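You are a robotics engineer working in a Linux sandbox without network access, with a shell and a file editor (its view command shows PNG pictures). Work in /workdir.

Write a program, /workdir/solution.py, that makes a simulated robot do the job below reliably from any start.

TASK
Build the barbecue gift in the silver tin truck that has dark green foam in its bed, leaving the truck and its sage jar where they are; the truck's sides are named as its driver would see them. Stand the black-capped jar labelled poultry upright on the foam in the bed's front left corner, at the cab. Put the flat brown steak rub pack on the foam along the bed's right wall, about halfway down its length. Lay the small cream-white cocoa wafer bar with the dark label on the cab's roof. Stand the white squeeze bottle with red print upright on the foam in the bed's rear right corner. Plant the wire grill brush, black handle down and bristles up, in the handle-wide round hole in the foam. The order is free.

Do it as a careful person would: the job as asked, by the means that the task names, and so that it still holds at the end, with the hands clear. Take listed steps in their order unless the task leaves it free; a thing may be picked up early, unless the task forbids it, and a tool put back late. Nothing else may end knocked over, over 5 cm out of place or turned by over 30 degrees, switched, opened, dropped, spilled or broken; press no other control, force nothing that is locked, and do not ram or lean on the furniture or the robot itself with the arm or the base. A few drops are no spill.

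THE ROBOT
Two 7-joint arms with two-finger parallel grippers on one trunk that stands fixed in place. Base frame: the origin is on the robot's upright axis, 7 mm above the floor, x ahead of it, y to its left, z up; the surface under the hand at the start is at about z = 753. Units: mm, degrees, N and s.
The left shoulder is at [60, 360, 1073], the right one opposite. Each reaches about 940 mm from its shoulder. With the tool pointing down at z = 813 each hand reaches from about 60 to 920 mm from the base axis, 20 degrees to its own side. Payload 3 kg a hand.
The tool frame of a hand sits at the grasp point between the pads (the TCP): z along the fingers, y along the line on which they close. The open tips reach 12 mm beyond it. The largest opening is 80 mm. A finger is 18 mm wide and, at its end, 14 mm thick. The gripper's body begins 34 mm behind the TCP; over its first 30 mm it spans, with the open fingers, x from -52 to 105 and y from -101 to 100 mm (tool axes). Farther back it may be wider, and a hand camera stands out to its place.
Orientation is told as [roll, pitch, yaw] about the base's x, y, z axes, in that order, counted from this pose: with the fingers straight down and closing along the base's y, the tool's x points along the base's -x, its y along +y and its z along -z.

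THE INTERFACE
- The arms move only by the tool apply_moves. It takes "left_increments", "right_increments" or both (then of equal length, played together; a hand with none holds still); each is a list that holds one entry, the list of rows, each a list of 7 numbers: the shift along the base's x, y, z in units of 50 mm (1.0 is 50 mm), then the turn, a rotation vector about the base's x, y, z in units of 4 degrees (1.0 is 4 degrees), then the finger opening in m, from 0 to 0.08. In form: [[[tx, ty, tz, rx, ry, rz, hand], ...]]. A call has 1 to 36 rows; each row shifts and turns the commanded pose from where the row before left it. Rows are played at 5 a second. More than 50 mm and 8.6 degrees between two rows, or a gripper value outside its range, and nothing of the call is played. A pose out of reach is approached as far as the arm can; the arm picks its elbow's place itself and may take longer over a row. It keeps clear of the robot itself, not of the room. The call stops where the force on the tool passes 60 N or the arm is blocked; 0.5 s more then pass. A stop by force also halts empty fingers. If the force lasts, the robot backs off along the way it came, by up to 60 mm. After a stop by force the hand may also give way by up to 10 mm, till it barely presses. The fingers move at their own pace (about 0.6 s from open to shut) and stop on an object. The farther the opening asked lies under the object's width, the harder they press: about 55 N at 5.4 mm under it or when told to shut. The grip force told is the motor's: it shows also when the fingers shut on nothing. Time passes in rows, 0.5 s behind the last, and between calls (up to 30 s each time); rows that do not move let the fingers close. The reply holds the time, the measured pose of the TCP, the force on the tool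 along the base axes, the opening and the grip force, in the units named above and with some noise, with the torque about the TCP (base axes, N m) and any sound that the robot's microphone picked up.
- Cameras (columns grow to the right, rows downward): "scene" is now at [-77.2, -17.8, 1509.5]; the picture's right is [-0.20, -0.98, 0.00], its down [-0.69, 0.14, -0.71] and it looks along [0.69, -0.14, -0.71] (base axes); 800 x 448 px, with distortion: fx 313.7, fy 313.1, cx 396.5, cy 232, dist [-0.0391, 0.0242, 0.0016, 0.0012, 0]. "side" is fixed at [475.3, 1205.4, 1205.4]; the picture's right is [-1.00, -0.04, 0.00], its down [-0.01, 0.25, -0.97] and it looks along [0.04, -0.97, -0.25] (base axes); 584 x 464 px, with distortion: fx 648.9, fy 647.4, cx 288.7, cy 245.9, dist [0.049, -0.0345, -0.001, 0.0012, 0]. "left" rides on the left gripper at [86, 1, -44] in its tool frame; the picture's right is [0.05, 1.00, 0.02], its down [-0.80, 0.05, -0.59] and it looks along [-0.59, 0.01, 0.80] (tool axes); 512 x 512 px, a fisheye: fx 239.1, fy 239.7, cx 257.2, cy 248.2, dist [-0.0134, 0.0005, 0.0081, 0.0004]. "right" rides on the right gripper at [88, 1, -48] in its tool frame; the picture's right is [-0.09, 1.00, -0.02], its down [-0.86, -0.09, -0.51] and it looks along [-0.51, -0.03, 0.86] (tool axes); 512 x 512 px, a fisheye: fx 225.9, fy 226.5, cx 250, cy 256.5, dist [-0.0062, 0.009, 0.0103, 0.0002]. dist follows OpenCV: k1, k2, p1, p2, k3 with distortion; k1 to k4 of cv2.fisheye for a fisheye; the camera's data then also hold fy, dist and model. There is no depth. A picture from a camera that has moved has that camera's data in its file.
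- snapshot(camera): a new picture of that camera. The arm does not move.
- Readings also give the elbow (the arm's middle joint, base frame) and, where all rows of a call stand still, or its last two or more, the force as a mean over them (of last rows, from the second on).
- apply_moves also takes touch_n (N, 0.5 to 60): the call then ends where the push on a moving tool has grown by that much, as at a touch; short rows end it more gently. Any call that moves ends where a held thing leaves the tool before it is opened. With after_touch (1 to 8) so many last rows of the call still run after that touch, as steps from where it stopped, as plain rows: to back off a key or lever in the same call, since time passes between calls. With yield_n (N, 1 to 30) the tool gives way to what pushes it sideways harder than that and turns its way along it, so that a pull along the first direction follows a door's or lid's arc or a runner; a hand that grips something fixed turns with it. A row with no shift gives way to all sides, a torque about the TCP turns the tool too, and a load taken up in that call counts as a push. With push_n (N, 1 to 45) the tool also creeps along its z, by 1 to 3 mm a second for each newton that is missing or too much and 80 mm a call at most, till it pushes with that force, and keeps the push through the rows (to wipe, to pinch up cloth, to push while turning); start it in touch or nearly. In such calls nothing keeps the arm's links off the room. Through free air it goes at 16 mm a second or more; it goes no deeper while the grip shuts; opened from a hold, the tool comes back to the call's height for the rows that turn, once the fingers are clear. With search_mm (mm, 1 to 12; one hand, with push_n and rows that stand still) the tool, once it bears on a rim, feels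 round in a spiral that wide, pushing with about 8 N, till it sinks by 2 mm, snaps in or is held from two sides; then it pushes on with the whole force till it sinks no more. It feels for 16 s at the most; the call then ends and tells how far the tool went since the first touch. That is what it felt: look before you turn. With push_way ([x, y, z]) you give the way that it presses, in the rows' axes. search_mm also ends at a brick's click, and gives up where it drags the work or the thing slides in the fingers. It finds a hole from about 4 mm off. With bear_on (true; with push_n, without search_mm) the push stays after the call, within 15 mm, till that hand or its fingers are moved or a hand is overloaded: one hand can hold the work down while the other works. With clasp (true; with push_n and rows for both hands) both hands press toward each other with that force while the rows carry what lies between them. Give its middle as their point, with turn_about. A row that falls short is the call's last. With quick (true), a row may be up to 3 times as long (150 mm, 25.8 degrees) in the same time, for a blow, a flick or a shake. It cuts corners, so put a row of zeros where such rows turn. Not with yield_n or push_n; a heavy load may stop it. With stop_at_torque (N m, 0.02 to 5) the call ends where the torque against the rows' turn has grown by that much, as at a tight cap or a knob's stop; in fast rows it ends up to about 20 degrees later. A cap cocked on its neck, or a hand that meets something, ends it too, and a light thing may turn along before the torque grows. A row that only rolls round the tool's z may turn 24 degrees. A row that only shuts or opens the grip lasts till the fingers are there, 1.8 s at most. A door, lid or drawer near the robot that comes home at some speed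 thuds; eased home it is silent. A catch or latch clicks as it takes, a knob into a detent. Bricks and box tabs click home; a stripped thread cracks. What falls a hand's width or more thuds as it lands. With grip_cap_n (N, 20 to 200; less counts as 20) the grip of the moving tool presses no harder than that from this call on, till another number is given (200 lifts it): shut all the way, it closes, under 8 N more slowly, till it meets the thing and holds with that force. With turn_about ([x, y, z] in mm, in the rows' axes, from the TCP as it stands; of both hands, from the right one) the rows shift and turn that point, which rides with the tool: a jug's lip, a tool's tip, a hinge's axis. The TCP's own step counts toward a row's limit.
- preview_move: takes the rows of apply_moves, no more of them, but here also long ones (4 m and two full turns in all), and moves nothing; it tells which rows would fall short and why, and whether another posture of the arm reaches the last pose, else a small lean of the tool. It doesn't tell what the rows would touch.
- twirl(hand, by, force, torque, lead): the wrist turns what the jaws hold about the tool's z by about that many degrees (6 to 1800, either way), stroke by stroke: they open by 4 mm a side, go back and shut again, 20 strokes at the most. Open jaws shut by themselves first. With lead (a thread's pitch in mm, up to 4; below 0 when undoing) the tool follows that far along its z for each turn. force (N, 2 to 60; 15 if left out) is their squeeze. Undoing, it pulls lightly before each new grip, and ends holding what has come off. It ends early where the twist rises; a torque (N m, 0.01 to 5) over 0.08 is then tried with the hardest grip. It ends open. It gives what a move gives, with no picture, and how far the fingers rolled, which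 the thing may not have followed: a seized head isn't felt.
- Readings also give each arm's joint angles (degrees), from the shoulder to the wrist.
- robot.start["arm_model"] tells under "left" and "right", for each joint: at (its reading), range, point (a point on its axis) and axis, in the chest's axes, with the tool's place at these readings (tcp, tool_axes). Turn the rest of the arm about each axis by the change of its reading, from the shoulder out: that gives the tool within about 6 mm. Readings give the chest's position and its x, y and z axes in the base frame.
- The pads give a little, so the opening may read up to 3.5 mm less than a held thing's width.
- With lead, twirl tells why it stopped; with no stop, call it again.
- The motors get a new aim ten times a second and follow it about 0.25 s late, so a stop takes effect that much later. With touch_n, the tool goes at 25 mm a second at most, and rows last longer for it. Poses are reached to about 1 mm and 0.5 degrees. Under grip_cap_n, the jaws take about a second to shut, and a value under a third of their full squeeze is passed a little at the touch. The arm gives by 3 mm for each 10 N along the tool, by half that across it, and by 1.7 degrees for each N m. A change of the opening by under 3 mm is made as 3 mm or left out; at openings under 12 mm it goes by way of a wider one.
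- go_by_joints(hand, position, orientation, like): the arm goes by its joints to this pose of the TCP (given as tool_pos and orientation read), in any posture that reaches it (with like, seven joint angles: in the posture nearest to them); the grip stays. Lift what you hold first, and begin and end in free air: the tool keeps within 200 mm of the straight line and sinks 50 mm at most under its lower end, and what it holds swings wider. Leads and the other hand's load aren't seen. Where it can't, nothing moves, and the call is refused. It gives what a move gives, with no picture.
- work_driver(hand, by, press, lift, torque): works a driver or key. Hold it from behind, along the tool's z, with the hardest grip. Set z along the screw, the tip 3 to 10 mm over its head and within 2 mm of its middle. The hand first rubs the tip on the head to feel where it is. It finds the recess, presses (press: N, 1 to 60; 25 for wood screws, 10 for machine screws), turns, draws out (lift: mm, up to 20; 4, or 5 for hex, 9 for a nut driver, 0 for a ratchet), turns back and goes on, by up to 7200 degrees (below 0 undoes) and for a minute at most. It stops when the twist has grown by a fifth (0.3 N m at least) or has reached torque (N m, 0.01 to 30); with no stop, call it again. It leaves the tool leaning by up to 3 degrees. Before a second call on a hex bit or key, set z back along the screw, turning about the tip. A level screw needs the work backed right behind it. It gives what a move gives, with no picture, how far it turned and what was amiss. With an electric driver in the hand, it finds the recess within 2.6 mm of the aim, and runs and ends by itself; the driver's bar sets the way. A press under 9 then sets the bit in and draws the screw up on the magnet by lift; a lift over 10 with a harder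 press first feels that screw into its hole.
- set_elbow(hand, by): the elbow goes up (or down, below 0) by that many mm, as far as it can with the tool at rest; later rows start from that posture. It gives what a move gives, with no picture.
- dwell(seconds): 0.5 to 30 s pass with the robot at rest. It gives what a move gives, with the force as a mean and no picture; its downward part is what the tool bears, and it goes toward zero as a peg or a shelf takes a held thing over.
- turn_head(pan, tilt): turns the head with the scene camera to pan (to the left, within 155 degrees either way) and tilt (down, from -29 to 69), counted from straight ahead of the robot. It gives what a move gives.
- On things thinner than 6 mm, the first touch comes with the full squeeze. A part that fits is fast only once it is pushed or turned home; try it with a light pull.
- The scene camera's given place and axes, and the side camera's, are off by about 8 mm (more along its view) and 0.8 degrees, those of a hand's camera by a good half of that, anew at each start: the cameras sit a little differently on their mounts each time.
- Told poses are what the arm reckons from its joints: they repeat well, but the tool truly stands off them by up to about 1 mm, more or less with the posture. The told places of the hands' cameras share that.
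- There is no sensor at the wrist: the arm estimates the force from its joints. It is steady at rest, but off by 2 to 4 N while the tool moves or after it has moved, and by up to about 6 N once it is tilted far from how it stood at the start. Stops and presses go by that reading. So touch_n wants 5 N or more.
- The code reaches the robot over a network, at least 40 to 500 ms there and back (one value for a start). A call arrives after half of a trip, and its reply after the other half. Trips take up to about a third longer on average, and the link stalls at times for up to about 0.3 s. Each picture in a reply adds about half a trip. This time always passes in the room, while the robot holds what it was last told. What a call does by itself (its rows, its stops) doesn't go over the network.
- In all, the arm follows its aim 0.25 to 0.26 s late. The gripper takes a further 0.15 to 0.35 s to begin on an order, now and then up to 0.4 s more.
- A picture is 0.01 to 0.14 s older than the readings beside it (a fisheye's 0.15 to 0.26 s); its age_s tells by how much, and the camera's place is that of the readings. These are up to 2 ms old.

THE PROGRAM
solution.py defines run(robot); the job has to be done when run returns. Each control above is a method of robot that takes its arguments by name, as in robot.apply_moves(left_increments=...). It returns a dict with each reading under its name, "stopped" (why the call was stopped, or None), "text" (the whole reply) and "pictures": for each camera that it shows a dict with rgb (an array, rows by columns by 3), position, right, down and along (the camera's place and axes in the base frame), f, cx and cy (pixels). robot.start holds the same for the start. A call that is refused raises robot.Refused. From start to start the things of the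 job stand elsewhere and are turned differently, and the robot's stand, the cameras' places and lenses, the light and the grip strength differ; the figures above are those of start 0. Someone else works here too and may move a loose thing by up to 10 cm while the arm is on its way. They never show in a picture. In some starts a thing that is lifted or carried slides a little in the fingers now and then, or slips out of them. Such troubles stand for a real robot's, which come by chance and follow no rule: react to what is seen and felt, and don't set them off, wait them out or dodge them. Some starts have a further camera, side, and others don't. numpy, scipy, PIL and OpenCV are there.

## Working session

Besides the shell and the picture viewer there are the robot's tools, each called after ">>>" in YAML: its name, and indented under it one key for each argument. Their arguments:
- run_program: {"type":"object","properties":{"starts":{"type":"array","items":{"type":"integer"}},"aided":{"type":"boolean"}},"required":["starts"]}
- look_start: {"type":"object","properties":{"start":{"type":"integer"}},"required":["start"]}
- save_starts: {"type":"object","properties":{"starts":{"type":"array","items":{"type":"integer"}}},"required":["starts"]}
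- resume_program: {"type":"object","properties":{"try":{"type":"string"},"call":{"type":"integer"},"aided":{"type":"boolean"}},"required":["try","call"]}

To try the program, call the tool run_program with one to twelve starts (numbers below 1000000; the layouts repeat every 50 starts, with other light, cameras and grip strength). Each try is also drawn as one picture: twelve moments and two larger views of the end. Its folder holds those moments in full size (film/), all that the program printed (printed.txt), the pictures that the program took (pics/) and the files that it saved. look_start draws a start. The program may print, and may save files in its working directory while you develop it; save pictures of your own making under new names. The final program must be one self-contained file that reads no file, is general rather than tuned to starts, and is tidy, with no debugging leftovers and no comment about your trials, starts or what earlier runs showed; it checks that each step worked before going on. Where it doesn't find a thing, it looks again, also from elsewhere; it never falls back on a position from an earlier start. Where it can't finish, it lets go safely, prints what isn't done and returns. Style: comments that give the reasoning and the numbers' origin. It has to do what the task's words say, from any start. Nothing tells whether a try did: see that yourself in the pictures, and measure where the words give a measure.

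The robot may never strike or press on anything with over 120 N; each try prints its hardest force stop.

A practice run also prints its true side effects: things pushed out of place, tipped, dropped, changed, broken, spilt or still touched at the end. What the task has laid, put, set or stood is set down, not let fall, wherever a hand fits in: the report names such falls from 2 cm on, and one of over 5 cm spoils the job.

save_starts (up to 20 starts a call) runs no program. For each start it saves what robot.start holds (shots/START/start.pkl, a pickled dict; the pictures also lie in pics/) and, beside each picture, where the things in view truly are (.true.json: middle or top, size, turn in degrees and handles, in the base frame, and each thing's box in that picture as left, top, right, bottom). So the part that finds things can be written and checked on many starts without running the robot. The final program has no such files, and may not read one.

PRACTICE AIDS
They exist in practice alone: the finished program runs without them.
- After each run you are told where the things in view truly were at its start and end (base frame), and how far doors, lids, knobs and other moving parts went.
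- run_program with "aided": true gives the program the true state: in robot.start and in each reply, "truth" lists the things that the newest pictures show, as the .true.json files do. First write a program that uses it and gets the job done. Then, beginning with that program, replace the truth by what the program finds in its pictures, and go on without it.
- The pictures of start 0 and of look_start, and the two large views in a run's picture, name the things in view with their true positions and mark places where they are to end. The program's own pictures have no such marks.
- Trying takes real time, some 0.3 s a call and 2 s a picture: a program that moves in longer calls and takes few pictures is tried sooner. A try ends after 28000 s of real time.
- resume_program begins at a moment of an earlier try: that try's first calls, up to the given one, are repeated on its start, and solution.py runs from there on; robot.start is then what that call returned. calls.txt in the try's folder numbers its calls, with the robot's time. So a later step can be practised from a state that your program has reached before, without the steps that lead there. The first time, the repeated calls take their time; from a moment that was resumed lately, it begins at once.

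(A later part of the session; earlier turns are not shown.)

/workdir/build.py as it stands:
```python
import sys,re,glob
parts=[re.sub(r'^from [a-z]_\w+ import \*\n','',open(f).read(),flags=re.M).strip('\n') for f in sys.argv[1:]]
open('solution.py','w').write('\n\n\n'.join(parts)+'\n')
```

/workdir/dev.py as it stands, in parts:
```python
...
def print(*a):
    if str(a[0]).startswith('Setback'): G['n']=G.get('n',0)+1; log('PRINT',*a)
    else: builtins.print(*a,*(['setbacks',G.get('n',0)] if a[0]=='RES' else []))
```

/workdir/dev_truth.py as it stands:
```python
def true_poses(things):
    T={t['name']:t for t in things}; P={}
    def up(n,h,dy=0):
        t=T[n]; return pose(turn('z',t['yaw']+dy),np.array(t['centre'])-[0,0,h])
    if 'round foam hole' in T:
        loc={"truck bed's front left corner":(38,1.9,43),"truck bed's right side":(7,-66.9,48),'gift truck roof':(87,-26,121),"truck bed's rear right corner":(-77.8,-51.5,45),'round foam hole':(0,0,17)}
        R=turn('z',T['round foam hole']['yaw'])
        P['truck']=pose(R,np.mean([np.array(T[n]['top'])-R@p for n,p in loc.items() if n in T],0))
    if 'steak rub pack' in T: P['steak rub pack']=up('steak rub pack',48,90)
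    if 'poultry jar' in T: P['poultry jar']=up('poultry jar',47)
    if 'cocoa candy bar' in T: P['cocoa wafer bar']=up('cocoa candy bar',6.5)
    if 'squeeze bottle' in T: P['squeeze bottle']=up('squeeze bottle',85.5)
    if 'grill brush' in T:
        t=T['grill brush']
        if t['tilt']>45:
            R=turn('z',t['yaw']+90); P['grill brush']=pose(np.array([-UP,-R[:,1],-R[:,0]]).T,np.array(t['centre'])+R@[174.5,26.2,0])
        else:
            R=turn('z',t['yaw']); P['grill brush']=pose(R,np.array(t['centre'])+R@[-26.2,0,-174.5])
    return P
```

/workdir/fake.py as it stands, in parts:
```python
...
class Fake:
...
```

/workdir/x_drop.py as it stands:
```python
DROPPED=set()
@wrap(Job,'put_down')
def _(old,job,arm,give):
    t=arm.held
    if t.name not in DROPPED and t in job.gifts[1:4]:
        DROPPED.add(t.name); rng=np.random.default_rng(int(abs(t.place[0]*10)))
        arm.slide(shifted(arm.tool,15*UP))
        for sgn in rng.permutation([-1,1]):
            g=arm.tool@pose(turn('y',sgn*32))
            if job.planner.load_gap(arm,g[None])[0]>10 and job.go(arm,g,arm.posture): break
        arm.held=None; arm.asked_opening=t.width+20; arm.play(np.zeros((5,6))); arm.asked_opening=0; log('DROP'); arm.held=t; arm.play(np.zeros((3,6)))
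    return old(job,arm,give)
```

>>> run_program:
  starts: [3,6,7,9]
  aided: true

```text
start 3: the program crashed; ended at 0 s after 0 calls; force stops 0; side effects: none; picture: runs/016_start3/film.png
truly, at the start (base frame, mm): poultry jar middle [536.0, 222.0, 805.0], turned 1.0 degrees; truck bed's front left corner top [781.0, 158.0, 801.0], turned 67.0 degrees; steak rub pack middle [392.0, -125.0, 806.0], turned -4.0 degrees; truck bed's right side top [833.0, 102.0, 806.0], turned 67.0 degrees; cocoa candy bar middle [332.0, 453.0, 765.0], turned -26.0 degrees; gift truck roof top [826.0, 192.0, 879.0], turned 67.0 degrees; squeeze bottle middle [550.0, -129.0, 844.0], turned -11.0 degrees; truck bed's rear right corner top [785.0, 30.0, 803.0], turned 67.0 degrees; grill brush middle [387.0, 5.0, 771.0], turned -75.0 degrees; round foam hole top [768.0, 122.0, 775.0], turned 67.0 degrees; nozzle tip cap middle [550.0, -129.0, 968.0], turned -11.0 degrees; nozzle cap middle [550.0, -129.0, 944.0], turned -11.0 degrees; cap tether middle [569.0, -120.0, 943.0]; jar cap middle [536.0, 222.0, 847.0], turned 1.0 degrees; jar cap middle [733.0, 46.0, 895.0], turned -115.0 degrees; paper shred tuft middle [553.0, -272.0, 768.0]
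truly, at the end (base frame, mm): poultry jar middle [536.0, 222.0, 805.0], turned 1.0 degrees; truck bed's front left corner top [781.0, 158.0, 801.0], turned 67.0 degrees; steak rub pack middle [392.0, -125.0, 806.0], turned -4.0 degrees; truck bed's right side top [833.0, 102.0, 806.0], turned 67.0 degrees; cocoa candy bar middle [332.0, 453.0, 765.0], turned -26.0 degrees; gift truck roof top [826.0, 192.0, 879.0], turned 67.0 degrees; squeeze bottle middle [550.0, -129.0, 844.0], turned -11.0 degrees; truck bed's rear right corner top [785.0, 30.0, 803.0], turned 67.0 degrees; grill brush middle [387.0, 5.0, 771.0], turned -75.0 degrees; round foam hole top [768.0, 122.0, 775.0], turned 67.0 degrees; nozzle tip cap middle [550.0, -129.0, 968.0], turned -11.0 degrees; nozzle cap middle [550.0, -129.0, 944.0], turned -11.0 degrees; cap tether middle [569.0, -120.0, 943.0]; jar cap middle [536.0, 222.0, 847.0], turned 1.0 degrees; jar cap middle [733.0, 46.0, 895.0], turned -115.0 degrees; paper shred tuft middle [553.0, -272.0, 768.0]
Traceback (most recent call last):
  File "solution.py", line 1955, in run
    try: main(job); result(job)
         ~~~~^^^^^
  File "solution.py", line 1952, in main
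    def main(job): job.run()
                   ~~~~~~~^^
  File "solution.py", line 1825, in run
    self.attempt(self.advance, thing)
    ~~~~~~~~~~~~^^^^^^^^^^^^^^^^^^^^^
  File "solution.py", line 1814, in attempt
    step(*arguments)
    ~~~~^^^^^^^^^^^^
  File "solution.py", line 1885, in <lambda>
    old=getattr(cls,name); setattr(cls,name,lambda *a,**k:f(old,*a,**k))
                                                          ~^^^^^^^^^^^^
  File "solution.py", line 1942, in _
    G['thing']=thing.name; log('DELIVER',thing.name)
                           ~~~^^^^^^^^^^^^^^^^^^^^^^
  File "solution.py", line 1870, in log
    with open('log.txt','a') as f: print('%6.1f'%G['job'].left.readings['t'],*a,file=f)
                                   ~~~~~^^^^^^^^^^^^^^^^^^^^^^^^^^^^^^^^^^^^^^^^^^^^^^^
TypeError: print() got an unexpected keyword argument 'file'

During handling of the above exception, another exception occurred:

Traceback (most recent call last):
  File "solution.py", line 1956, in run
    except Exception: log(traceback.format_exc()); print(traceback.format_exc()[-200:])
                      ~~~^^^^^^^^^^^^^^^^^^^^^^^^
  File "solution.py", line 1870, in log
    with open('log.txt','a') as f: print('%6.1f'%G['job'].left.readings['t'],*a,file=f)
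                                   ~~~~~^^^^^^^^^^^^^^^^^^^^^^^^^^^^^^^^^^^^^^^^^^^^^^^
TypeError: print() got an unexpected keyword argument 'file'

start 6: the program crashed; ended at 0 s after 0 calls; force stops 0; side effects: none; picture: runs/016_start6/film.png
truly, at the start (base frame, mm): poultry jar middle [594.0, 186.0, 804.0], turned -145.0 degrees; truck bed's front left corner top [839.0, 142.0, 800.0], turned 66.0 degrees; steak rub pack middle [622.0, -127.0, 805.0], turned 105.0 degrees; truck bed's right side top [889.0, 85.0, 805.0], turned 66.0 degrees; cocoa candy bar middle [449.0, 134.0, 764.0], turned -52.0 degrees; gift truck roof top [884.0, 175.0, 878.0], turned 66.0 degrees; squeeze bottle middle [658.0, -7.0, 843.0], turned -138.0 degrees; truck bed's rear right corner top [840.0, 14.0, 802.0], turned 66.0 degrees; grill brush middle [424.0, 2.0, 770.0], turned -109.0 degrees; round foam hole top [825.0, 106.0, 774.0], turned 66.0 degrees; nozzle tip cap middle [658.0, -7.0, 967.0], turned -138.0 degrees; cap tether middle [653.0, -27.0, 942.0]; nozzle cap middle [658.0, -7.0, 943.0], turned -138.0 degrees; jar cap middle [594.0, 186.0, 846.0], turned -145.0 degrees; jar cap middle [724.0, -296.0, 846.0], turned -99.0 degrees; jar cap middle [789.0, 31.0, 894.0], turned -116.0 degrees
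truly, at the end (base frame, mm): poultry jar middle [594.0, 186.0, 804.0], turned -145.0 degrees; truck bed's front left corner top [839.0, 142.0, 800.0], turned 66.0 degrees; steak rub pack middle [622.0, -127.0, 805.0], turned 105.0 degrees; truck bed's right side top [889.0, 85.0, 805.0], turned 66.0 degrees; cocoa candy bar middle [449.0, 134.0, 764.0], turned -52.0 degrees; gift truck roof top [884.0, 175.0, 878.0], turned 66.0 degrees; squeeze bottle middle [658.0, -7.0, 843.0], turned -138.0 degrees; truck bed's rear right corner top [840.0, 14.0, 802.0], turned 66.0 degrees; grill brush middle [424.0, 2.0, 770.0], turned -109.0 degrees; round foam hole top [825.0, 106.0, 774.0], turned 66.0 degrees; nozzle tip cap middle [658.0, -7.0, 967.0], turned -138.0 degrees; cap tether middle [653.0, -27.0, 942.0]; nozzle cap middle [658.0, -7.0, 943.0], turned -138.0 degrees; jar cap middle [594.0, 186.0, 846.0], turned -145.0 degrees; jar cap middle [724.0, -296.0, 846.0], turned -99.0 degrees; jar cap middle [789.0, 31.0, 894.0], turned -116.0 degrees
Traceback (most recent call last):
  File "solution.py", line 1955, in run
    try: main(job); result(job)
         ~~~~^^^^^
  File "solution.py", line 1952, in main
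    def main(job): job.run()
                   ~~~~~~~^^
  File "solution.py", line 1825, in run
    self.attempt(self.advance, thing)
    ~~~~~~~~~~~~^^^^^^^^^^^^^^^^^^^^^
  File "solution.py", line 1814, in attempt
    step(*arguments)
    ~~~~^^^^^^^^^^^^
  File "solution.py", line 1885, in <lambda>
    old=getattr(cls,name); setattr(cls,name,lambda *a,**k:f(old,*a,**k))
                                                          ~^^^^^^^^^^^^
  File "solution.py", line 1942, in _
    G['thing']=thing.name; log('DELIVER',thing.name)
                           ~~~^^^^^^^^^^^^^^^^^^^^^^
  File "solution.py", line 1870, in log
    with open('log.txt','a') as f: print('%6.1f'%G['job'].left.readings['t'],*a,file=f)
                                   ~~~~~^^^^^^^^^^^^^^^^^^^^^^^^^^^^^^^^^^^^^^^^^^^^^^^
TypeError: print() got an unexpected keyword argument 'file'

During handling of the above exception, another exception occurred:

Traceback (most recent call last):
  File "solution.py", line 1956, in run
    except Exception: log(traceback.format_exc()); print(traceback.format_exc()[-200:])
                      ~~~^^^^^^^^^^^^^^^^^^^^^^^^
  File "solution.py", line 1870, in log
    with open('log.txt','a') as f: print('%6.1f'%G['job'].left.readings['t'],*a,file=f)
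                                   ~~~~~^^^^^^^^^^^^^^^^^^^^^^^^^^^^^^^^^^^^^^^^^^^^^^^
TypeError: print() got an unexpected keyword argument 'file'

start 7: the program crashed; ended at 0 s after 0 calls; force stops 0; side effects: none; picture: runs/016_start7/film.png
truly, at the start (base frame, mm): poultry jar middle [490.0, 280.0, 805.0], turned -34.0 degrees; truck bed's front left corner top [788.0, 97.0, 801.0], turned 73.0 degrees; steak rub pack middle [326.0, -259.0, 806.0], turned 147.0 degrees; truck bed's right side top [844.0, 47.0, 806.0], turned 73.0 degrees; cocoa candy bar middle [451.0, 34.0, 765.0], turned -141.0 degrees; gift truck roof top [829.0, 136.0, 879.0], turned 73.0 degrees; squeeze bottle middle [615.0, -228.0, 844.0], turned 166.0 degrees; truck bed's rear right corner top [804.0, -30.0, 803.0], turned 73.0 degrees; grill brush middle [399.0, -64.0, 771.0], turned -100.0 degrees; round foam hole top [778.0, 60.0, 775.0], turned 73.0 degrees; nozzle tip cap middle [615.0, -228.0, 967.0], turned 166.0 degrees; cap tether middle [596.0, -236.0, 943.0]; jar cap middle [490.0, 280.0, 847.0], turned -34.0 degrees; nozzle cap middle [615.0, -228.0, 944.0], turned 166.0 degrees; nougat multipack middle [697.0, 283.0, 767.0], turned 4.0 degrees; foil heart bag middle [683.0, 360.0, 770.0], turned -6.0 degrees
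truly, at the end (base frame, mm): poultry jar middle [490.0, 280.0, 805.0], turned -34.0 degrees; truck bed's front left corner top [788.0, 97.0, 801.0], turned 73.0 degrees; steak rub pack middle [326.0, -259.0, 806.0], turned 147.0 degrees; truck bed's right side top [844.0, 47.0, 806.0], turned 73.0 degrees; cocoa candy bar middle [451.0, 34.0, 765.0], turned -141.0 degrees; gift truck roof top [829.0, 136.0, 879.0], turned 73.0 degrees; squeeze bottle middle [615.0, -228.0, 844.0], turned 166.0 degrees; truck bed's rear right corner top [804.0, -30.0, 803.0], turned 73.0 degrees; grill brush middle [399.0, -64.0, 771.0], turned -100.0 degrees; round foam hole top [778.0, 60.0, 775.0], turned 73.0 degrees; nozzle tip cap middle [615.0, -228.0, 967.0], turned 166.0 degrees; cap tether middle [596.0, -236.0, 943.0]; jar cap middle [490.0, 280.0, 847.0], turned -34.0 degrees; nozzle cap middle [615.0, -228.0, 944.0], turned 166.0 degrees; nougat multipack middle [697.0, 283.0, 767.0], turned 4.0 degrees; foil heart bag middle [683.0, 360.0, 770.0], turned -6.0 degrees
Traceback (most recent call last):
  File "solution.py", line 1955, in run
    try: main(job); result(job)
         ~~~~^^^^^
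  File "solution.py", line 1952, in main
    def main(job): job.run()
                   ~~~~~~~^^
  File "solution.py", line 1825, in run
    self.attempt(self.advance, thing)
    ~~~~~~~~~~~~^^^^^^^^^^^^^^^^^^^^^
  File "solution.py", line 1814, in attempt
    step(*arguments)
    ~~~~^^^^^^^^^^^^
  File "solution.py", line 1885, in <lambda>
    old=getattr(cls,name); setattr(cls,name,lambda *a,**k:f(old,*a,**k))
                                                          ~^^^^^^^^^^^^
  File "solution.py", line 1942, in _
    G['thing']=thing.name; log('DELIVER',thing.name)
                           ~~~^^^^^^^^^^^^^^^^^^^^^^
  File "solution.py", line 1870, in log
    with open('log.txt','a') as f: print('%6.1f'%G['job'].left.readings['t'],*a,file=f)
                                   ~~~~~^^^^^^^^^^^^^^^^^^^^^^^^^^^^^^^^^^^^^^^^^^^^^^^
TypeError: print() got an unexpected keyword argument 'file'

During handling of the above exception, another exception occurred:

Traceback (most recent call last):
  File "solution.py", line 1956, in run
    except Exception: log(traceback.format_exc()); print(traceback.format_exc()[-200:])
                      ~~~^^^^^^^^^^^^^^^^^^^^^^^^
  File "solution.py", line 1870, in log
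    with open('log.txt','a') as f: print('%6.1f'%G['job'].left.readings['t'],*a,file=f)
                                   ~~~~~^^^^^^^^^^^^^^^^^^^^^^^^^^^^^^^^^^^^^^^^^^^^^^^
TypeError: print() got an unexpected keyword argument 'file'

start 9: the program crashed; ended at 0 s after 0 calls; force stops 0; side effects: none; picture: runs/016_start9/film.png
truly, at the start (base frame, mm): poultry jar middle [562.0, 200.0, 815.0], turned 171.0 degrees; truck bed's front left corner top [787.0, 75.0, 811.0], turned 63.0 degrees; steak rub pack middle [466.0, -282.0, 816.0], turned -89.0 degrees; truck bed's right side top [835.0, 17.0, 816.0], turned 63.0 degrees; cocoa candy bar middle [359.0, 369.0, 774.0], turned -47.0 degrees; gift truck roof top [834.0, 107.0, 889.0], turned 63.0 degrees; squeeze bottle middle [592.0, -219.0, 853.0], turned 127.0 degrees; truck bed's rear right corner top [783.0, -52.0, 813.0], turned 63.0 degrees; grill brush middle [376.0, -22.0, 781.0], turned -84.0 degrees; round foam hole top [772.0, 41.0, 785.0], turned 63.0 degrees; nozzle tip cap middle [592.0, -219.0, 977.0], turned 127.0 degrees; cap tether middle [572.0, -213.0, 953.0]; nozzle cap middle [592.0, -219.0, 954.0], turned 127.0 degrees; jar cap middle [562.0, 200.0, 856.0], turned 171.0 degrees; jar cap middle [733.0, -33.0, 904.0], turned -119.0 degrees; jar cap middle [645.0, -357.0, 856.0], turned -94.0 degrees
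truly, at the end (base frame, mm): poultry jar middle [562.0, 200.0, 815.0], turned 171.0 degrees; truck bed's front left corner top [787.0, 75.0, 811.0], turned 63.0 degrees; steak rub pack middle [466.0, -282.0, 816.0], turned -89.0 degrees; truck bed's right side top [835.0, 17.0, 816.0], turned 63.0 degrees; cocoa candy bar middle [359.0, 369.0, 774.0], turned -47.0 degrees; gift truck roof top [834.0, 107.0, 889.0], turned 63.0 degrees; squeeze bottle middle [592.0, -219.0, 853.0], turned 127.0 degrees; truck bed's rear right corner top [783.0, -52.0, 813.0], turned 63.0 degrees; grill brush middle [376.0, -22.0, 781.0], turned -84.0 degrees; round foam hole top [772.0, 41.0, 785.0], turned 63.0 degrees; nozzle tip cap middle [592.0, -219.0, 977.0], turned 127.0 degrees; cap tether middle [572.0, -213.0, 953.0]; nozzle cap middle [592.0, -219.0, 954.0], turned 127.0 degrees; jar cap middle [562.0, 200.0, 856.0], turned 171.0 degrees; jar cap middle [733.0, -33.0, 904.0], turned -119.0 degrees; jar cap middle [645.0, -357.0, 856.0], turned -94.0 degrees
Traceback (most recent call last):
  File "solution.py", line 1955, in run
    try: main(job); result(job)
         ~~~~^^^^^
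  File "solution.py", line 1952, in main
    def main(job): job.run()
                   ~~~~~~~^^
  File "solution.py", line 1825, in run
    self.attempt(self.advance, thing)
    ~~~~~~~~~~~~^^^^^^^^^^^^^^^^^^^^^
  File "solution.py", line 1814, in attempt
    step(*arguments)
    ~~~~^^^^^^^^^^^^
  File "solution.py", line 1885, in <lambda>
    old=getattr(cls,name); setattr(cls,name,lambda *a,**k:f(old,*a,**k))
                                                          ~^^^^^^^^^^^^
  File "solution.py", line 1942, in _
    G['thing']=thing.name; log('DELIVER',thing.name)
                           ~~~^^^^^^^^^^^^^^^^^^^^^^
  File "solution.py", line 1870, in log
    with open('log.txt','a') as f: print('%6.1f'%G['job'].left.readings['t'],*a,file=f)
                                   ~~~~~^^^^^^^^^^^^^^^^^^^^^^^^^^^^^^^^^^^^^^^^^^^^^^^
TypeError: print() got an unexpected keyword argument 'file'

During handling of the above exception, another exception occurred:

Traceback (most recent call last):
  File "solution.py", line 1956, in run
    except Exception: log(traceback.format_exc()); print(traceback.format_exc()[-200:])
                      ~~~^^^^^^^^^^^^^^^^^^^^^^^^
  File "solution.py", line 1870, in log
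    with open('log.txt','a') as f: print('%6.1f'%G['job'].left.readings['t'],*a,file=f)
                                   ~~~~~^^^^^^^^^^^^^^^^^^^^^^^^^^^^^^^^^^^^^^^^^^^^^^^
TypeError: print() got an unexpected keyword argument 'file'
```

```bash
cd /workdir && sed -i "s/as f: print('%6.1f'/as f: builtins.print('%6.1f'/" dev.py && cat > smoke.py <<'E'
# runs the built solution.py for a few calls on the kinematic stand-in, to catch slips of the pen
from fake import *
import runpy,os
class Stop(BaseException): pass
class R(Fake):
    def put(s,*a):
        if s.n>8: raise Stop
        return Fake.put(s,*a)
r=R(3); m=runpy.run_path('solution.py'); os.chdir('/tmp')
try: m['run'](r)
except Stop: print('smoke ok')
E
python3 build.py src/[a-f]_*.py dev_truth.py dev.py x_drop.py; python3 smoke.py
```

```text
smoke ok
```

>>> run_program:
  starts: [3,6,7,9]
  aided: true

```text
start 3: the program ran to its end; ended at 813 s after 468 calls; force stops 0; side effects: none; picture: runs/017_start3/film.png
truly, at the start (base frame, mm): poultry jar middle [536.0, 222.0, 805.0], turned 1.0 degrees; truck bed's front left corner top [781.0, 158.0, 801.0], turned 67.0 degrees; steak rub pack middle [392.0, -125.0, 806.0], turned -4.0 degrees; truck bed's right side top [833.0, 102.0, 806.0], turned 67.0 degrees; cocoa candy bar middle [332.0, 453.0, 765.0], turned -26.0 degrees; gift truck roof top [826.0, 192.0, 879.0], turned 67.0 degrees; squeeze bottle middle [550.0, -129.0, 844.0], turned -11.0 degrees; truck bed's rear right corner top [785.0, 30.0, 803.0], turned 67.0 degrees; grill brush middle [387.0, 5.0, 771.0], turned -75.0 degrees; round foam hole top [768.0, 122.0, 775.0], turned 67.0 degrees; nozzle tip cap middle [550.0, -129.0, 968.0], turned -11.0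 degrees; nozzle cap middle [550.0, -129.0, 944.0], turned -11.0 degrees; cap tether middle [569.0, -120.0, 943.0]; jar cap middle [536.0, 222.0, 847.0], turned 1.0 degrees; jar cap middle [733.0, 46.0, 895.0], turned -115.0 degrees; paper shred tuft middle [553.0, -272.0, 768.0]
truly, at the end (base frame, mm): poultry jar middle [784.0, 157.0, 848.0], turned -110.0 degrees; truck bed's front left corner top [784.0, 157.0, 801.0], turned 68.0 degrees; steak rub pack middle [833.0, 83.0, 854.0], turned 68.0 degrees; truck bed's right side top [836.0, 102.0, 806.0], turned 68.0 degrees; cocoa candy bar middle [832.0, 190.0, 886.0], turned -23.0 degrees; gift truck roof top [830.0, 192.0, 879.0], turned 67.0 degrees; squeeze bottle middle [790.0, 30.0, 889.0], turned 139.0 degrees; grill brush middle [795.0, 140.0, 949.0], turned 37.0 degrees; round foam hole top [771.0, 121.0, 775.0], turned 68.0 degrees; glue gun switch middle [659.0, -625.0, 857.0], slid to 0.0 (shut 0.0, open 9.0); stick-on gift bow middle [583.0, 542.0, 769.0], turned -146.0 degrees; hot glue stick middle [675.0, -617.0, 845.0], turned 53.0 degrees; box lid middle [640.0, 679.0, 854.0], turned -119.0 degrees; hot glue gun middle [652.0, -628.0, 811.0], turned 27.0 degrees; glue gun trigger middle [652.0, -628.0, 795.0], turned to -0.0 degrees (shut 0.0, open 26.0); glue gun board middle [615.0, -648.0, 760.0], turned -91.0 degrees
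truly, parts that move: glue gun switch slides from 0 (shut) to 9 (open) mm: 0 at the start, 0 to 0 on the way, 0 at the end; glue gun trigger turns from 0 (shut) to 26 (open) degrees: -0 at the start, -0 to -0 on the way, -0 at the end; gift truck front left wheel turns from 0 (shut) to 360 (open) degrees: -0 at the start, -0 to 6.1 on the way, 5.6 at the end; gift truck rear left wheel turns from 0 (shut) to 360 (open) degrees: -0 at the start, -0 to 5.7 on the way, 5.6 at the end; gift truck rear right wheel turns from 0 (shut) to 360 (open) degrees: 5.6 at the start, 5.6 to 5.6 on the way, 5.6 at the end
RES bar [-1, -2, 0]/0 pack [0, -1, 0]/0 jar [1, 0, 0]/0 bottle [0, 0, 0]/2 brush [4, -1, 0]/1 setbacks 3

start 6: the program ran to its end; ended at 1187 s after 625 calls; force stops 0; side effects: none; picture: runs/017_start6/film.png
truly, at the start (base frame, mm): poultry jar middle [594.0, 186.0, 804.0], turned -145.0 degrees; truck bed's front left corner top [839.0, 142.0, 800.0], turned 66.0 degrees; steak rub pack middle [622.0, -127.0, 805.0], turned 105.0 degrees; truck bed's right side top [889.0, 85.0, 805.0], turned 66.0 degrees; cocoa candy bar middle [449.0, 134.0, 764.0], turned -52.0 degrees; gift truck roof top [884.0, 175.0, 878.0], turned 66.0 degrees; squeeze bottle middle [658.0, -7.0, 843.0], turned -138.0 degrees; truck bed's rear right corner top [840.0, 14.0, 802.0], turned 66.0 degrees; grill brush middle [424.0, 2.0, 770.0], turned -109.0 degrees; round foam hole top [825.0, 106.0, 774.0], turned 66.0 degrees; nozzle tip cap middle [658.0, -7.0, 967.0], turned -138.0 degrees; cap tether middle [653.0, -27.0, 942.0]; nozzle cap middle [658.0, -7.0, 943.0], turned -138.0 degrees; jar cap middle [594.0, 186.0, 846.0], turned -145.0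 degrees; jar cap middle [724.0, -296.0, 846.0], turned -99.0 degrees; jar cap middle [789.0, 31.0, 894.0], turned -116.0 degrees
truly, at the end (base frame, mm): poultry jar middle [840.0, 144.0, 848.0], turned -27.0 degrees; truck bed's front left corner top [840.0, 144.0, 800.0], turned 66.0 degrees; steak rub pack middle [886.0, 66.0, 853.0], turned -114.0 degrees; truck bed's right side top [890.0, 87.0, 805.0], turned 66.0 degrees; cocoa candy bar middle [888.0, 176.0, 885.0], turned 156.0 degrees; gift truck roof top [886.0, 177.0, 878.0], turned 66.0 degrees; squeeze bottle middle [843.0, 15.0, 888.0], turned -85.0 degrees; grill brush middle [850.0, 126.0, 948.0], turned 36.0 degrees; round foam hole top [826.0, 108.0, 774.0], turned 66.0 degrees; glue gun switch middle [702.0, -639.0, 856.0], slid to 0.0 (shut 0.0, open 9.0); stick-on gift bow middle [666.0, 471.0, 768.0], turned -102.0 degrees; hot glue stick middle [718.0, -632.0, 844.0], turned 52.0 degrees; box lid middle [686.0, 668.0, 849.0], turned -81.0 degrees; hot glue gun middle [694.0, -642.0, 810.0], turned 26.0 degrees; glue gun trigger middle [695.0, -642.0, 794.0], turned to -0.0 degrees (shut 0.0, open 26.0); glue gun board middle [657.0, -662.0, 759.0], turned -92.0 degrees
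truly, parts that move: glue gun switch slides from 0 (shut) to 9 (open) mm: 0 at the start, 0 to 0 on the way, 0 at the end; glue gun trigger turns from 0 (shut) to 26 (open) degrees: -0 at the start, -0 to -0 on the way, -0 at the end; gift truck front left wheel turns from 0 (shut) to 360 (open) degrees: -0 at the start, -0 to 5.6 on the way, 5.6 at the end; gift truck rear left wheel turns from 0 (shut) to 360 (open) degrees: -0 at the start, -0 to 5.6 on the way, 5.6 at the end; gift truck rear right wheel turns from 0 (shut) to 360 (open) degrees: 5.6 at the start, 5.6 to 5.6 on the way, 5.6 at the end
RES bar [-1, -1, 0]/0 pack [-2, -2, 0]/0 jar [1, 0, 1]/2 bottle [0, -2, 0]/2 brush [3, -1, 0]/1 setbacks 8

start 7: the program ran to its end; ended at 1148 s after 554 calls; force stops 0; side effects: none; picture: runs/017_start7/film.png
truly, at the start (base frame, mm): poultry jar middle [490.0, 280.0, 805.0], turned -34.0 degrees; truck bed's front left corner top [788.0, 97.0, 801.0], turned 73.0 degrees; steak rub pack middle [326.0, -259.0, 806.0], turned 147.0 degrees; truck bed's right side top [844.0, 47.0, 806.0], turned 73.0 degrees; cocoa candy bar middle [451.0, 34.0, 765.0], turned -141.0 degrees; gift truck roof top [829.0, 136.0, 879.0], turned 73.0 degrees; squeeze bottle middle [615.0, -228.0, 844.0], turned 166.0 degrees; truck bed's rear right corner top [804.0, -30.0, 803.0], turned 73.0 degrees; grill brush middle [399.0, -64.0, 771.0], turned -100.0 degrees; round foam hole top [778.0, 60.0, 775.0], turned 73.0 degrees; nozzle tip cap middle [615.0, -228.0, 967.0], turned 166.0 degrees; cap tether middle [596.0, -236.0, 943.0]; jar cap middle [490.0, 280.0, 847.0], turned -34.0 degrees; nozzle cap middle [615.0, -228.0, 944.0], turned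 166.0 degrees; nougat multipack middle [697.0, 283.0, 767.0], turned 4.0 degrees; foil heart bag middle [683.0, 360.0, 770.0], turned -6.0 degrees
truly, at the end (base frame, mm): poultry jar middle [787.0, 94.0, 848.0], turned 21.0 degrees; truck bed's front left corner top [787.0, 94.0, 801.0], turned 73.0 degrees; steak rub pack middle [841.0, 25.0, 854.0], turned 74.0 degrees; truck bed's right side top [843.0, 44.0, 806.0], turned 73.0 degrees; cocoa candy bar middle [831.0, 133.0, 886.0], turned 162.0 degrees; gift truck roof top [828.0, 133.0, 879.0], turned 73.0 degrees; squeeze bottle middle [806.0, -37.0, 889.0], turned -78.0 degrees; truck bed's rear right corner top [804.0, -33.0, 803.0], turned 73.0 degrees; grill brush middle [799.0, 78.0, 949.0], turned 43.0 degrees; round foam hole top [777.0, 57.0, 775.0], turned 73.0 degrees; box lid middle [573.0, 609.0, 848.0], turned -75.0 degrees; stick-on gift bow middle [460.0, 464.0, 769.0], turned -83.0 degrees; gift box middle [573.0, 609.0, 803.0], turned -75.0 degrees; glue gun switch middle [747.0, -694.0, 857.0], slid to 0.0 (shut 0.0, open 9.0); foil heart bag middle [683.0, 360.0, 770.0], turned -6.0 degrees; wooden heart middle [528.0, -546.0, 761.0], turned -86.0 degrees
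truly, parts that move: glue gun switch slides from 0 (shut) to 9 (open) mm: 0 at the start, 0 to 0 on the way, 0 at the end; gift truck front left wheel turns from 0 (shut) to 360 (open) degrees: -0 at the start, -5.6 to -0 on the way, -5.6 at the end; gift truck rear left wheel turns from 0 (shut) to 360 (open) degrees: -0 at the start, -5.6 to -0 on the way, -5.6 at the end; glue gun trigger turns from 0 (shut) to 26 (open) degrees: -0 at the start, -0 to -0 on the way, -0 at the end; gift truck rear right wheel turns from 0 (shut) to 360 (open) degrees: -0.5 at the start, -5.6 to -0.5 on the way, -5.6 at the end
RES bar [0, -1, 0]/0 pack [0, 0, 0]/0 jar [1, 0, 0]/0 bottle [-4, -3, 0]/2 brush [4, -1, 0]/1 setbacks 6

start 9: the program ran to its end; ended at 995 s after 532 calls; force stops 0; side effects: none; picture: runs/017_start9/film.png
truly, at the start (base frame, mm): poultry jar middle [562.0, 200.0, 815.0], turned 171.0 degrees; truck bed's front left corner top [787.0, 75.0, 811.0], turned 63.0 degrees; steak rub pack middle [466.0, -282.0, 816.0], turned -89.0 degrees; truck bed's right side top [835.0, 17.0, 816.0], turned 63.0 degrees; cocoa candy bar middle [359.0, 369.0, 774.0], turned -47.0 degrees; gift truck roof top [834.0, 107.0, 889.0], turned 63.0 degrees; squeeze bottle middle [592.0, -219.0, 853.0], turned 127.0 degrees; truck bed's rear right corner top [783.0, -52.0, 813.0], turned 63.0 degrees; grill brush middle [376.0, -22.0, 781.0], turned -84.0 degrees; round foam hole top [772.0, 41.0, 785.0], turned 63.0 degrees; nozzle tip cap middle [592.0, -219.0, 977.0], turned 127.0 degrees; cap tether middle [572.0, -213.0, 953.0]; nozzle cap middle [592.0, -219.0, 954.0], turned 127.0 degrees; jar cap middle [562.0, 200.0, 856.0],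 turned 171.0 degrees; jar cap middle [733.0, -33.0, 904.0], turned -119.0 degrees; jar cap middle [645.0, -357.0, 856.0], turned -94.0 degrees
truly, at the end (base frame, mm): poultry jar middle [789.0, 76.0, 858.0], turned 60.0 degrees; truck bed's front left corner top [790.0, 76.0, 811.0], turned 63.0 degrees; steak rub pack middle [833.0, -2.0, 864.0], turned -116.0 degrees; truck bed's right side top [837.0, 17.0, 816.0], turned 63.0 degrees; cocoa candy bar middle [837.0, 106.0, 895.0], turned 154.0 degrees; gift truck roof top [836.0, 108.0, 889.0], turned 63.0 degrees; squeeze bottle middle [788.0, -55.0, 898.0], turned 107.0 degrees; truck bed's rear right corner top [786.0, -52.0, 813.0], turned 63.0 degrees; grill brush middle [800.0, 58.0, 959.0], turned 33.0 degrees; round foam hole top [774.0, 41.0, 785.0], turned 63.0 degrees; glue gun switch middle [619.0, -699.0, 866.0], slid to 0.0 (shut 0.0, open 9.0); hot glue stick middle [635.0, -692.0, 855.0], turned 50.0 degrees; hot glue gun middle [611.0, -702.0, 821.0], turned 23.0 degrees; stick-on gift bow middle [542.0, 484.0, 778.0], turned -128.0 degrees; glue gun trigger middle [611.0, -702.0, 804.0], turned to -0.0 degrees (shut 0.0, open 26.0); box lid middle [667.0, 597.0, 861.0], turned -69.0 degrees
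truly, parts that move: glue gun switch slides from 0 (shut) to 9 (open) mm: 0 at the start, 0 to 0 on the way, 0 at the end; glue gun trigger turns from 0 (shut) to 26 (open) degrees: -0 at the start, -0 to -0 on the way, -0 at the end; gift truck front left wheel turns from 0 (shut) to 360 (open) degrees: -0 at the start, -0 to 6.1 on the way, 5.7 at the end; gift truck rear left wheel turns from 0 (shut) to 360 (open) degrees: -0 at the start, -0 to 5.6 on the way, 5.6 at the end; gift truck rear right wheel turns from 0 (shut) to 360 (open) degrees: 4.7 at the start, 4.7 to 5.5 on the way, 5.5 at the end
RES bar [-2, 2, 0]/0 pack [0, -2, 0]/0 jar [0, 1, 0]/0 bottle [-2, -4, 0]/2 brush [4, -2, 0]/1 setbacks 5
```

```bash
cd /workdir && for s in 3 6 7 9; do echo == $s; grep -E "PRINT|DROP|PLAN|HOLD|INSPECT" runs/017_start$s/log.txt | cut -c1-130; done
```

```text
== 3
 132.5   PLAN left cocoa wafer bar to [829. 192. 879.] 5.6: 0.7 2.4 tilt 15 az -90 0.8s
 209.4  INSPECT err [-0.5 -0.7 -0.4] yaw -0.3 [1]
 209.4   PLAN left steak rub pack to [829.  85. 806.] 1.0: 0.0 0.1 tilt 25 az -90 1.5s
 235.6 DROP
 238.6 PRINT Setback: the steak rub pack slipped out of the fingers
 279.0   PLAN right steak rub pack to [452. 126. 758.] 4.5: 0.6 0.0 tilt 75 az -98 13.5s
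 329.2   PLAN left steak rub pack to [829.  85. 806.] 1.2: 0.0 0.1 tilt 25 az -90 10.3s
 394.4  INSPECT err [-0.3 -0.7 -0.4] yaw -0.2 [1, 1]
 394.4   PLAN left poultry jar to [783. 158. 801.] 0.6: 0.0 0.0 tilt 20 az -180 1.2s
 419.5 DROP
 421.5 PRINT Setback: the poultry jar slipped out of the fingers
 453.9   PLAN right poultry jar to [452. 126. 758.] 3.1: 0.4 0.0 tilt 70 az 22 17.3s
 509.1   PLAN left poultry jar to [783. 158. 801.] 0.7: 0.0 0.0 tilt 20 az -180 14.4s
 563.0  INSPECT err [ 0.1  0.1 -0.4] yaw -0.2 [1, 1, 1]
 563.0   PLAN left squeeze bottle to [787.  30. 803.] 0.5: 0.0 0.1 tilt 78 az -150 1.1s
 589.1 DROP
 591.1 PRINT Setback: the squeeze bottle slipped out of the fingers
 626.5   PLAN right squeeze bottle to [452. 126. 758.] 0.8: 0.0 0.0 tilt 78 az -53 41.0s
 677.0   PLAN left squeeze bottle to [787.  30. 803.] 0.8: 0.0 0.1 tilt 78 az -150 10.3s
 737.3  INSPECT err [-0.1 -0.5 -0.4] yaw -0.3 [1, 1, 1, 1]
 737.3   PLAN left grill brush to [770. 121. 775.] 1.3: 0.0 0.2 tilt 80 az -120 0.5s
 765.4  HOLD grill brush e 0.86 foot [-3.2 -0.6 -0. ] rot [-0.1  0.7 -0. ] tilt 0.3 true 0
 808.2  INSPECT err [-0.2 -0.  -0.4] yaw -0.9 [1, 1, 1, 1, 1]
== 6
 134.7   PLAN left cocoa wafer bar to [887. 175. 878.] 5.6: 0.1 2.7 tilt 25 az -90 1.3s
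 149.3 PRINT Setback: the cocoa wafer bar isn't where it was
 179.4   PLAN right grill brush to [612. 131. 770.] 1.0: 0.0 0.1 tilt 16 az -77 8.1s
 228.3   PLAN left cocoa wafer bar to [887. 175. 878.] 5.6: 0.0 2.7 tilt 25 az -90 10.0s
 305.2  INSPECT err [-0.5  0.3  0.2] yaw -0.1 [1]
 305.2   PLAN left steak rub pack to [885.  69. 805.] 2.0: 0.0 0.6 tilt 32 az -90 0.8s
 335.1 DROP
 337.1 PRINT Setback: the steak rub pack slipped out of the fingers
 389.3   PLAN left grill brush to [478. 133. 770.] 1.2: 1.0 0.0 tilt 5 az -194 19.6s
 414.5 PRINT Setback: the fingers missed it
 443.6   PLAN right steak rub pack to [500.  78. 757.] 5.0: 1.6 0.0 tilt 75 az -99 9.6s
 503.0   PLAN left steak rub pack to [885.  69. 805.] 2.3: 0.0 0.6 tilt 32 az -90 11.8s
 581.0  INSPECT err [-0.4  0.4  0.2] yaw -0.0 [1, 1]
 581.0   PLAN left poultry jar to [839. 143. 800.] 2.2: 0.0 0.3 tilt 30 az -15 3.1s
 603.0 PRINT Setback: the poultry jar slipped out of the fingers
 630.0   PLAN left poultry jar to [839. 143. 800.] 2.2: 0.0 0.3 tilt 30 az -15 3.2s
 653.8 PRINT Setback: the poultry jar slipped out of the fingers
 680.7   PLAN left poultry jar to [839. 143. 800.] 2.2: 0.0 0.3 tilt 30 az -15 3.1s
 708.1 DROP
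 710.1 PRINT Setback: the poultry jar slipped out of the fingers
 745.2   PLAN left poultry jar to [500.  78. 757.] 2.8: 0.0 0.0 tilt 70 az -174 11.1s
 786.5   PLAN left poultry jar to [839. 143. 800.] 2.3: 0.0 0.3 tilt 30 az -15 3.1s
 860.8  INSPECT err [-0.5  0.2  0.2] yaw -0.1 [1, 1, 1]
 860.8   PLAN left squeeze bottle to [841.  17. 802.] 1.1: 0.0 0.3 tilt 78 az -150 0.6s
 889.6 DROP
 891.7 PRINT Setback: the squeeze bottle slipped out of the fingers
 938.0   PLAN right squeeze bottle to [500.  78. 757.] 0.7: 0.0 0.0 tilt 78 az -129 24.7s
1009.8   PLAN left squeeze bottle to [841.  17. 802.] 1.1: 0.0 0.3 tilt 78 az -150 45.6s
1075.9  INSPECT err [-0.3 -0.   0.2] yaw -0.1 [1, 1, 1, 1]
1075.9   PLAN left grill brush to [826. 109. 774.] 1.3: 0.2 0.2 tilt 80 az -120 0.5s
1088.0 PRINT Setback: the grill brush isn't where it was
1105.4   PLAN left grill brush to [826. 109. 774.] 1.3: 0.2 0.2 tilt 80 az -120 0.4s
1136.7  HOLD grill brush e 0.84 foot [-2.2 -0.9 -0. ] rot [-0.2  0.5 -0. ] tilt 0.4 true 1
1182.5  INSPECT err [-0.2  0.3  0.2] yaw 0.0 [1, 1, 1, 1, 1]
== 7
 143.9   PLAN left cocoa wafer bar to [831. 136. 879.] 4.3: 0.0 2.2 tilt 15 az -90 1.1s
 213.0  INSPECT err [-0.4 -0.1  0.5] yaw -0.4 [1]
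 213.0   PLAN left steak rub pack to [841.  28. 806.] 0.9: 0.0 0.0 tilt 25 az -90 0.6s
 244.2 DROP
 249.4 PRINT Setback: the steak rub pack slipped out of the fingers
 303.9   PLAN right steak rub pack to [476.  62. 758.] 3.8: 0.0 0.0 tilt 75 az -108 18.4s
 330.0 PRINT Setback: the steak rub pack slipped out of the fingers
 404.2   PLAN right steak rub pack to [476.  62. 758.] 4.6: 0.8 0.0 tilt 75 az -108 22.9s
 415.1 PRINT Setback: the steak rub pack isn't where it was
 473.3   PLAN right steak rub pack to [476.  62. 758.] 3.7: 0.0 0.0 tilt 75 az -108 18.7s
 529.8   PLAN left steak rub pack to [841.  28. 806.] 0.9: 0.0 0.0 tilt 25 az -90 10.1s
 600.0  INSPECT err [-0.9 -0.1  0.5] yaw -0.1 [1, 1]
 600.0   PLAN left poultry jar to [786.  94. 801.] 0.8: 0.0 0.1 tilt 20 az -180 1.4s
 628.8 DROP
 631.0 PRINT Setback: the poultry jar slipped out of the fingers
 664.9   PLAN right poultry jar to [476.  62. 758.] 2.6: 0.0 0.0 tilt 70 az -124 10.7s
 715.0   PLAN left poultry jar to [786.  94. 801.] 0.7: 0.0 0.1 tilt 20 az -180 11.1s
 775.6  INSPECT err [-0.5  0.8  0.5] yaw -0.3 [1, 1, 1]
 775.6   PLAN left squeeze bottle to [803. -32. 803.] 0.4: 0.0 0.1 tilt 78 az -150 0.8s
 804.8 DROP
 808.9 PRINT Setback: the squeeze bottle slipped out of the fingers
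 863.6   PLAN right squeeze bottle to [476.  62. 758.] 0.8: 0.1 0.0 tilt 78 az -78 22.6s
 920.0   PLAN left squeeze bottle to [803. -32. 803.] 0.7: 0.0 0.1 tilt 78 az -150 12.9s
 932.4 PRINT Setback: the squeeze bottle isn't where it was
1001.2   PLAN left squeeze bottle to [803. -32. 803.] 0.8: 0.0 0.1 tilt 78 az -150 15.7s
1063.7  INSPECT err [-0.4  0.1  0.5] yaw -0.2 [1, 1, 1, 1]
1063.7   PLAN left grill brush to [777.  57. 775.] 1.2: 0.0 0.2 tilt 80 az -120 0.5s
1095.3  HOLD grill brush e 0.88 foot [-2.8 -0.  -0. ] rot [ 0.1  0.5 -0. ] tilt 0.8 true 1
1143.7  INSPECT err [-0.8 -0.4  0.5] yaw -0.2 [1, 1, 1, 1, 1]
== 9
 137.3   PLAN left cocoa wafer bar to [837. 106. 889.] 5.6: 0.2 2.6 tilt 25 az -90 0.7s
 207.4  INSPECT err [-0.1  0.1 -0.2] yaw 0.5 [1]
 207.4   PLAN left steak rub pack to [830.   0. 816.] 0.7: 0.0 0.1 tilt 25 az -90 1.1s
 235.0 DROP
 239.3 PRINT Setback: the steak rub pack slipped out of the fingers
 303.6   PLAN right steak rub pack to [476.  94. 768.] 4.3: 0.4 0.0 tilt 75 az -96 20.0s
 361.1   PLAN left steak rub pack to [830.   0. 816.] 1.0: 0.1 0.1 tilt 25 az -90 10.6s
 367.6 PRINT Setback: the steak rub pack isn't where it was
 391.8   PLAN left steak rub pack to [830.   0. 816.] 1.0: 0.1 0.1 tilt 25 az -90 0.3s
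 471.0  INSPECT err [-0.2  0.1 -0.2] yaw 0.4 [1, 1]
 471.0   PLAN left poultry jar to [789.  76. 811.] 1.6: 0.0 0.6 tilt 20 az 0 2.6s
 496.7 DROP
 498.4 PRINT Setback: the poultry jar slipped out of the fingers
 531.9   PLAN right poultry jar to [476.  94. 768.] 2.9: 0.2 0.0 tilt 70 az -126 16.9s
 581.4   PLAN left poultry jar to [789.  76. 811.] 1.6: 0.0 0.6 tilt 20 az 0 14.6s
 645.3  INSPECT err [-0.1 -0.3 -0.2] yaw -0.4 [1, 1, 1]
 645.3   PLAN left squeeze bottle to [785. -50. 813.] 0.4: 0.0 0.1 tilt 78 az -150 0.7s
 673.1 DROP
 677.0 PRINT Setback: the squeeze bottle slipped out of the fingers
 725.4   PLAN right squeeze bottle to [619.  65. 794.] 0.8: 0.0 0.0 tilt 5 az 89 15.6s
 773.2   PLAN left squeeze bottle to [476.  94. 768.] 0.7: 0.0 0.0 tilt 78 az -156 9.1s
 810.4   PLAN left squeeze bottle to [785. -50. 813.] 0.8: 0.0 0.1 tilt 78 az -150 1.1s
 866.9  INSPECT err [ 0.  -0.6 -0.2] yaw -0.4 [1, 1, 1, 1]
 866.9   PLAN left grill brush to [773.  42. 785.] 1.2: 0.0 0.2 tilt 80 az -120 0.5s
 892.2 PRINT Setback: the grill brush slipped out of the fingers
 914.5   PLAN left grill brush to [773.  42. 785.] 1.3: 0.2 0.2 tilt 80 az -120 0.5s
 945.3  HOLD grill brush e 0.90 foot [-2.3 -0.6 -0. ] rot [-0.1  0.6 -0. ] tilt 1.1 true 1
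 990.6  INSPECT err [ 0.2  0.6 -0.2] yaw 0.8 [1, 1, 1, 1, 1]
```

View /workdir/runs/017_start7/film.png

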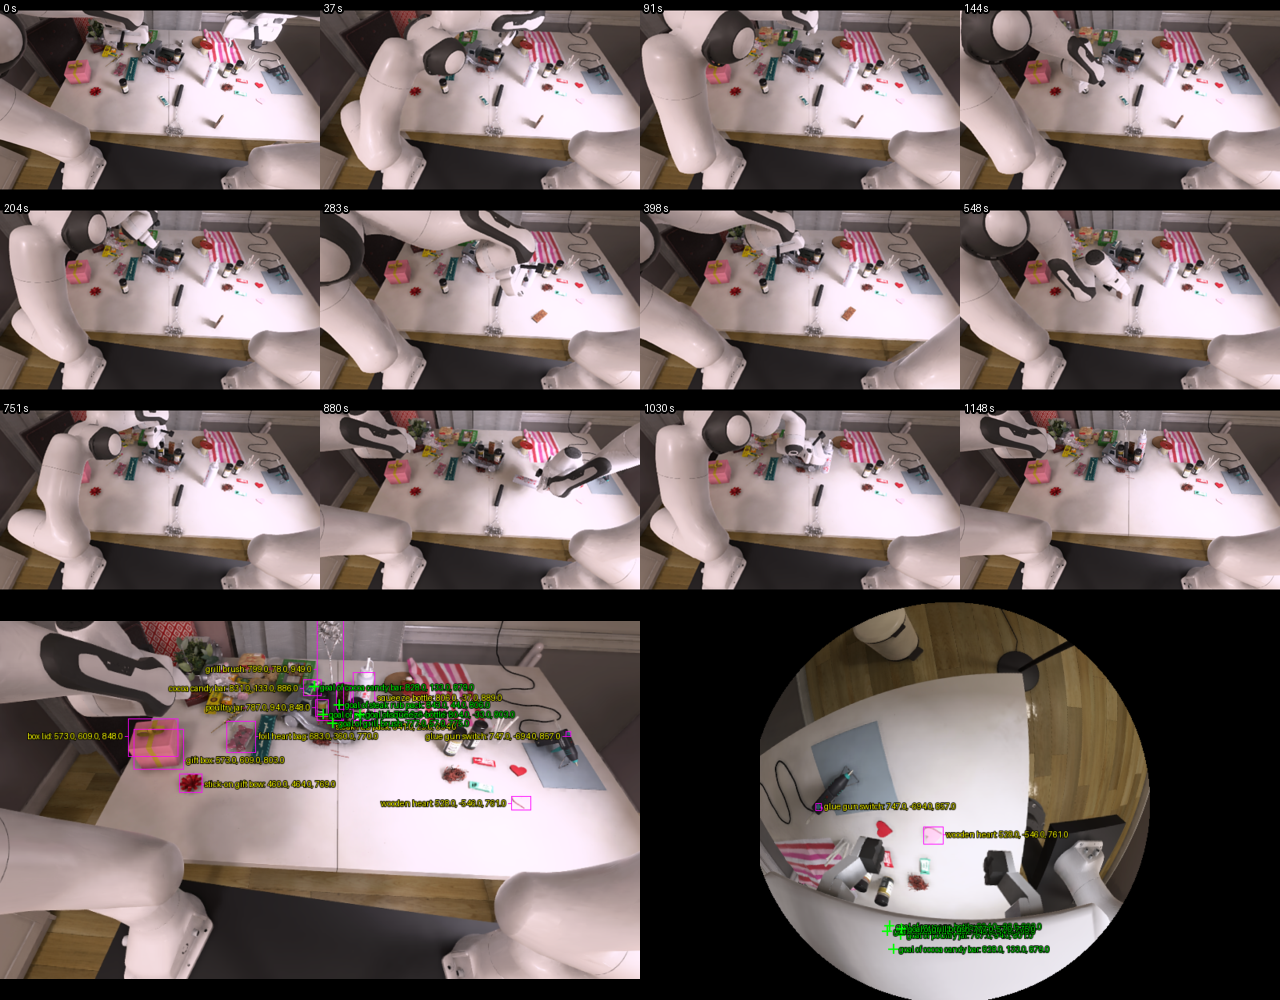

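```bash
cd /workdir && cat lg.sh; sh lg.sh 017_start6 395 445 'follow|TRUE|feel|fingers|sightings' | cut -c1-170; echo; sh lg.sh 017_start7 330 475 'follow|TRUE|sightings|look' | cut -c1-150; echo; sh lg.sh 017_start7 905 1002 'follow|TRUE|sightings|look' | cut -c1-150; echo;  sh lg.sh 017_start9 340 400 'follow|TRUE|sightings|look' | cut -c1-150
```

```text
# lg.sh run_start from to [grep]
awk -v a=$2 -v b=$3 '$1>=a && $1<=b' runs/$1/log.txt | sed -E 's/\[[ 0-9-]+\] F/F/; s/  +/ /g; s/\[ /[/g; s/stopped in row ([0-9]+).*hand\)?:?/STOP\1/' | grep -E "${4:-.}" | cut -c1-170
 402.3 follow grill brush None err [1.6 1.8 0.2] yaw -0.4
 405.9 follow grill brush None err [1.4 1.7 0.2] yaw -0.4
 411.4 . l feel [538.1 5.7 781.9] F [-0.8 2.4 2. ] o 61.5 0.0 STOP12 
 412.8 . l fingers [538.1 5.8 781.9] F [-0.7 2.2 1.6] o 61.5 0.1 
 414.5 SETBACK the fingers missed it
 414.5 PRINT Setback: the fingers missed it
 435.7 sightings grill brush 3 [(0.88, [575.0, 56.0, 770.0])]

 339.6 TRUE MOVE steak rub pack [2. 4. 0.] tilt 90
 361.1 look 24 search_near steak rub pack
 371.3 look 25 search_near steak rub pack
 382.1 look 26 search_near steak rub pack
 382.1 sightings steak rub pack 3 [(0.79, [397.0, -226.0, 764.0]), (0.44, [643.0, -181.0, 771.0]), (0.33, [649.0, -224.0, 764.0]), (0.3, [383.0, -199.
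 415.1 look 27 pick_up steak rub pack
 432.4 look 28 search_near steak rub pack
 442.6 look 29 search_near steak rub pack
 453.4 look 30 search_near steak rub pack
 453.4 sightings steak rub pack 3 [(0.59, [397.0, -226.0, 764.0]), (0.57, [644.0, -229.0, 764.0]), (0.49, [632.0, -187.0, 778.0]), (0.29, [396.0, -210

 909.0 TRUE MOVE squeeze bottle [-9. 4. -1.] tilt 3
 932.4 look 57 pick_up squeeze bottle
 936.5 look 58 search_near squeeze bottle
 942.4 look 59 search_near squeeze bottle
 951.0 look 60 search_near squeeze bottle
 951.0 sightings squeeze bottle 3 [(0.42, [458.0, 67.0, 838.0]), (0.33, [464.0, 78.0, 785.0])]
 972.8 look 61 search_near squeeze bottle
 979.5 look 62 search_near squeeze bottle
 988.0 look 63 search_near squeeze bottle
 988.0 sightings squeeze bottle 3 [(0.49, [465.0, 65.0, 838.0])]

 350.4 TRUE MOVE steak rub pack [4. -2. 0.] tilt 3
 352.3 TRUE MOVE steak rub pack [2. -1. 0.] tilt 0
 367.6 look 25 pick_up steak rub pack
 378.0 look 26 search_near steak rub pack
 383.7 look 27 search_near steak rub pack
 391.8 look 28 search_near steak rub pack
 391.8 sightings steak rub pack 3 [(0.65, [486.0, 88.0, 816.0]), (0.4, [215.0, 44.0, 774.0]), (0.29, [483.0, 71.0, 788.0]), (0.24, [236.0, 48.0, 781.0
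```

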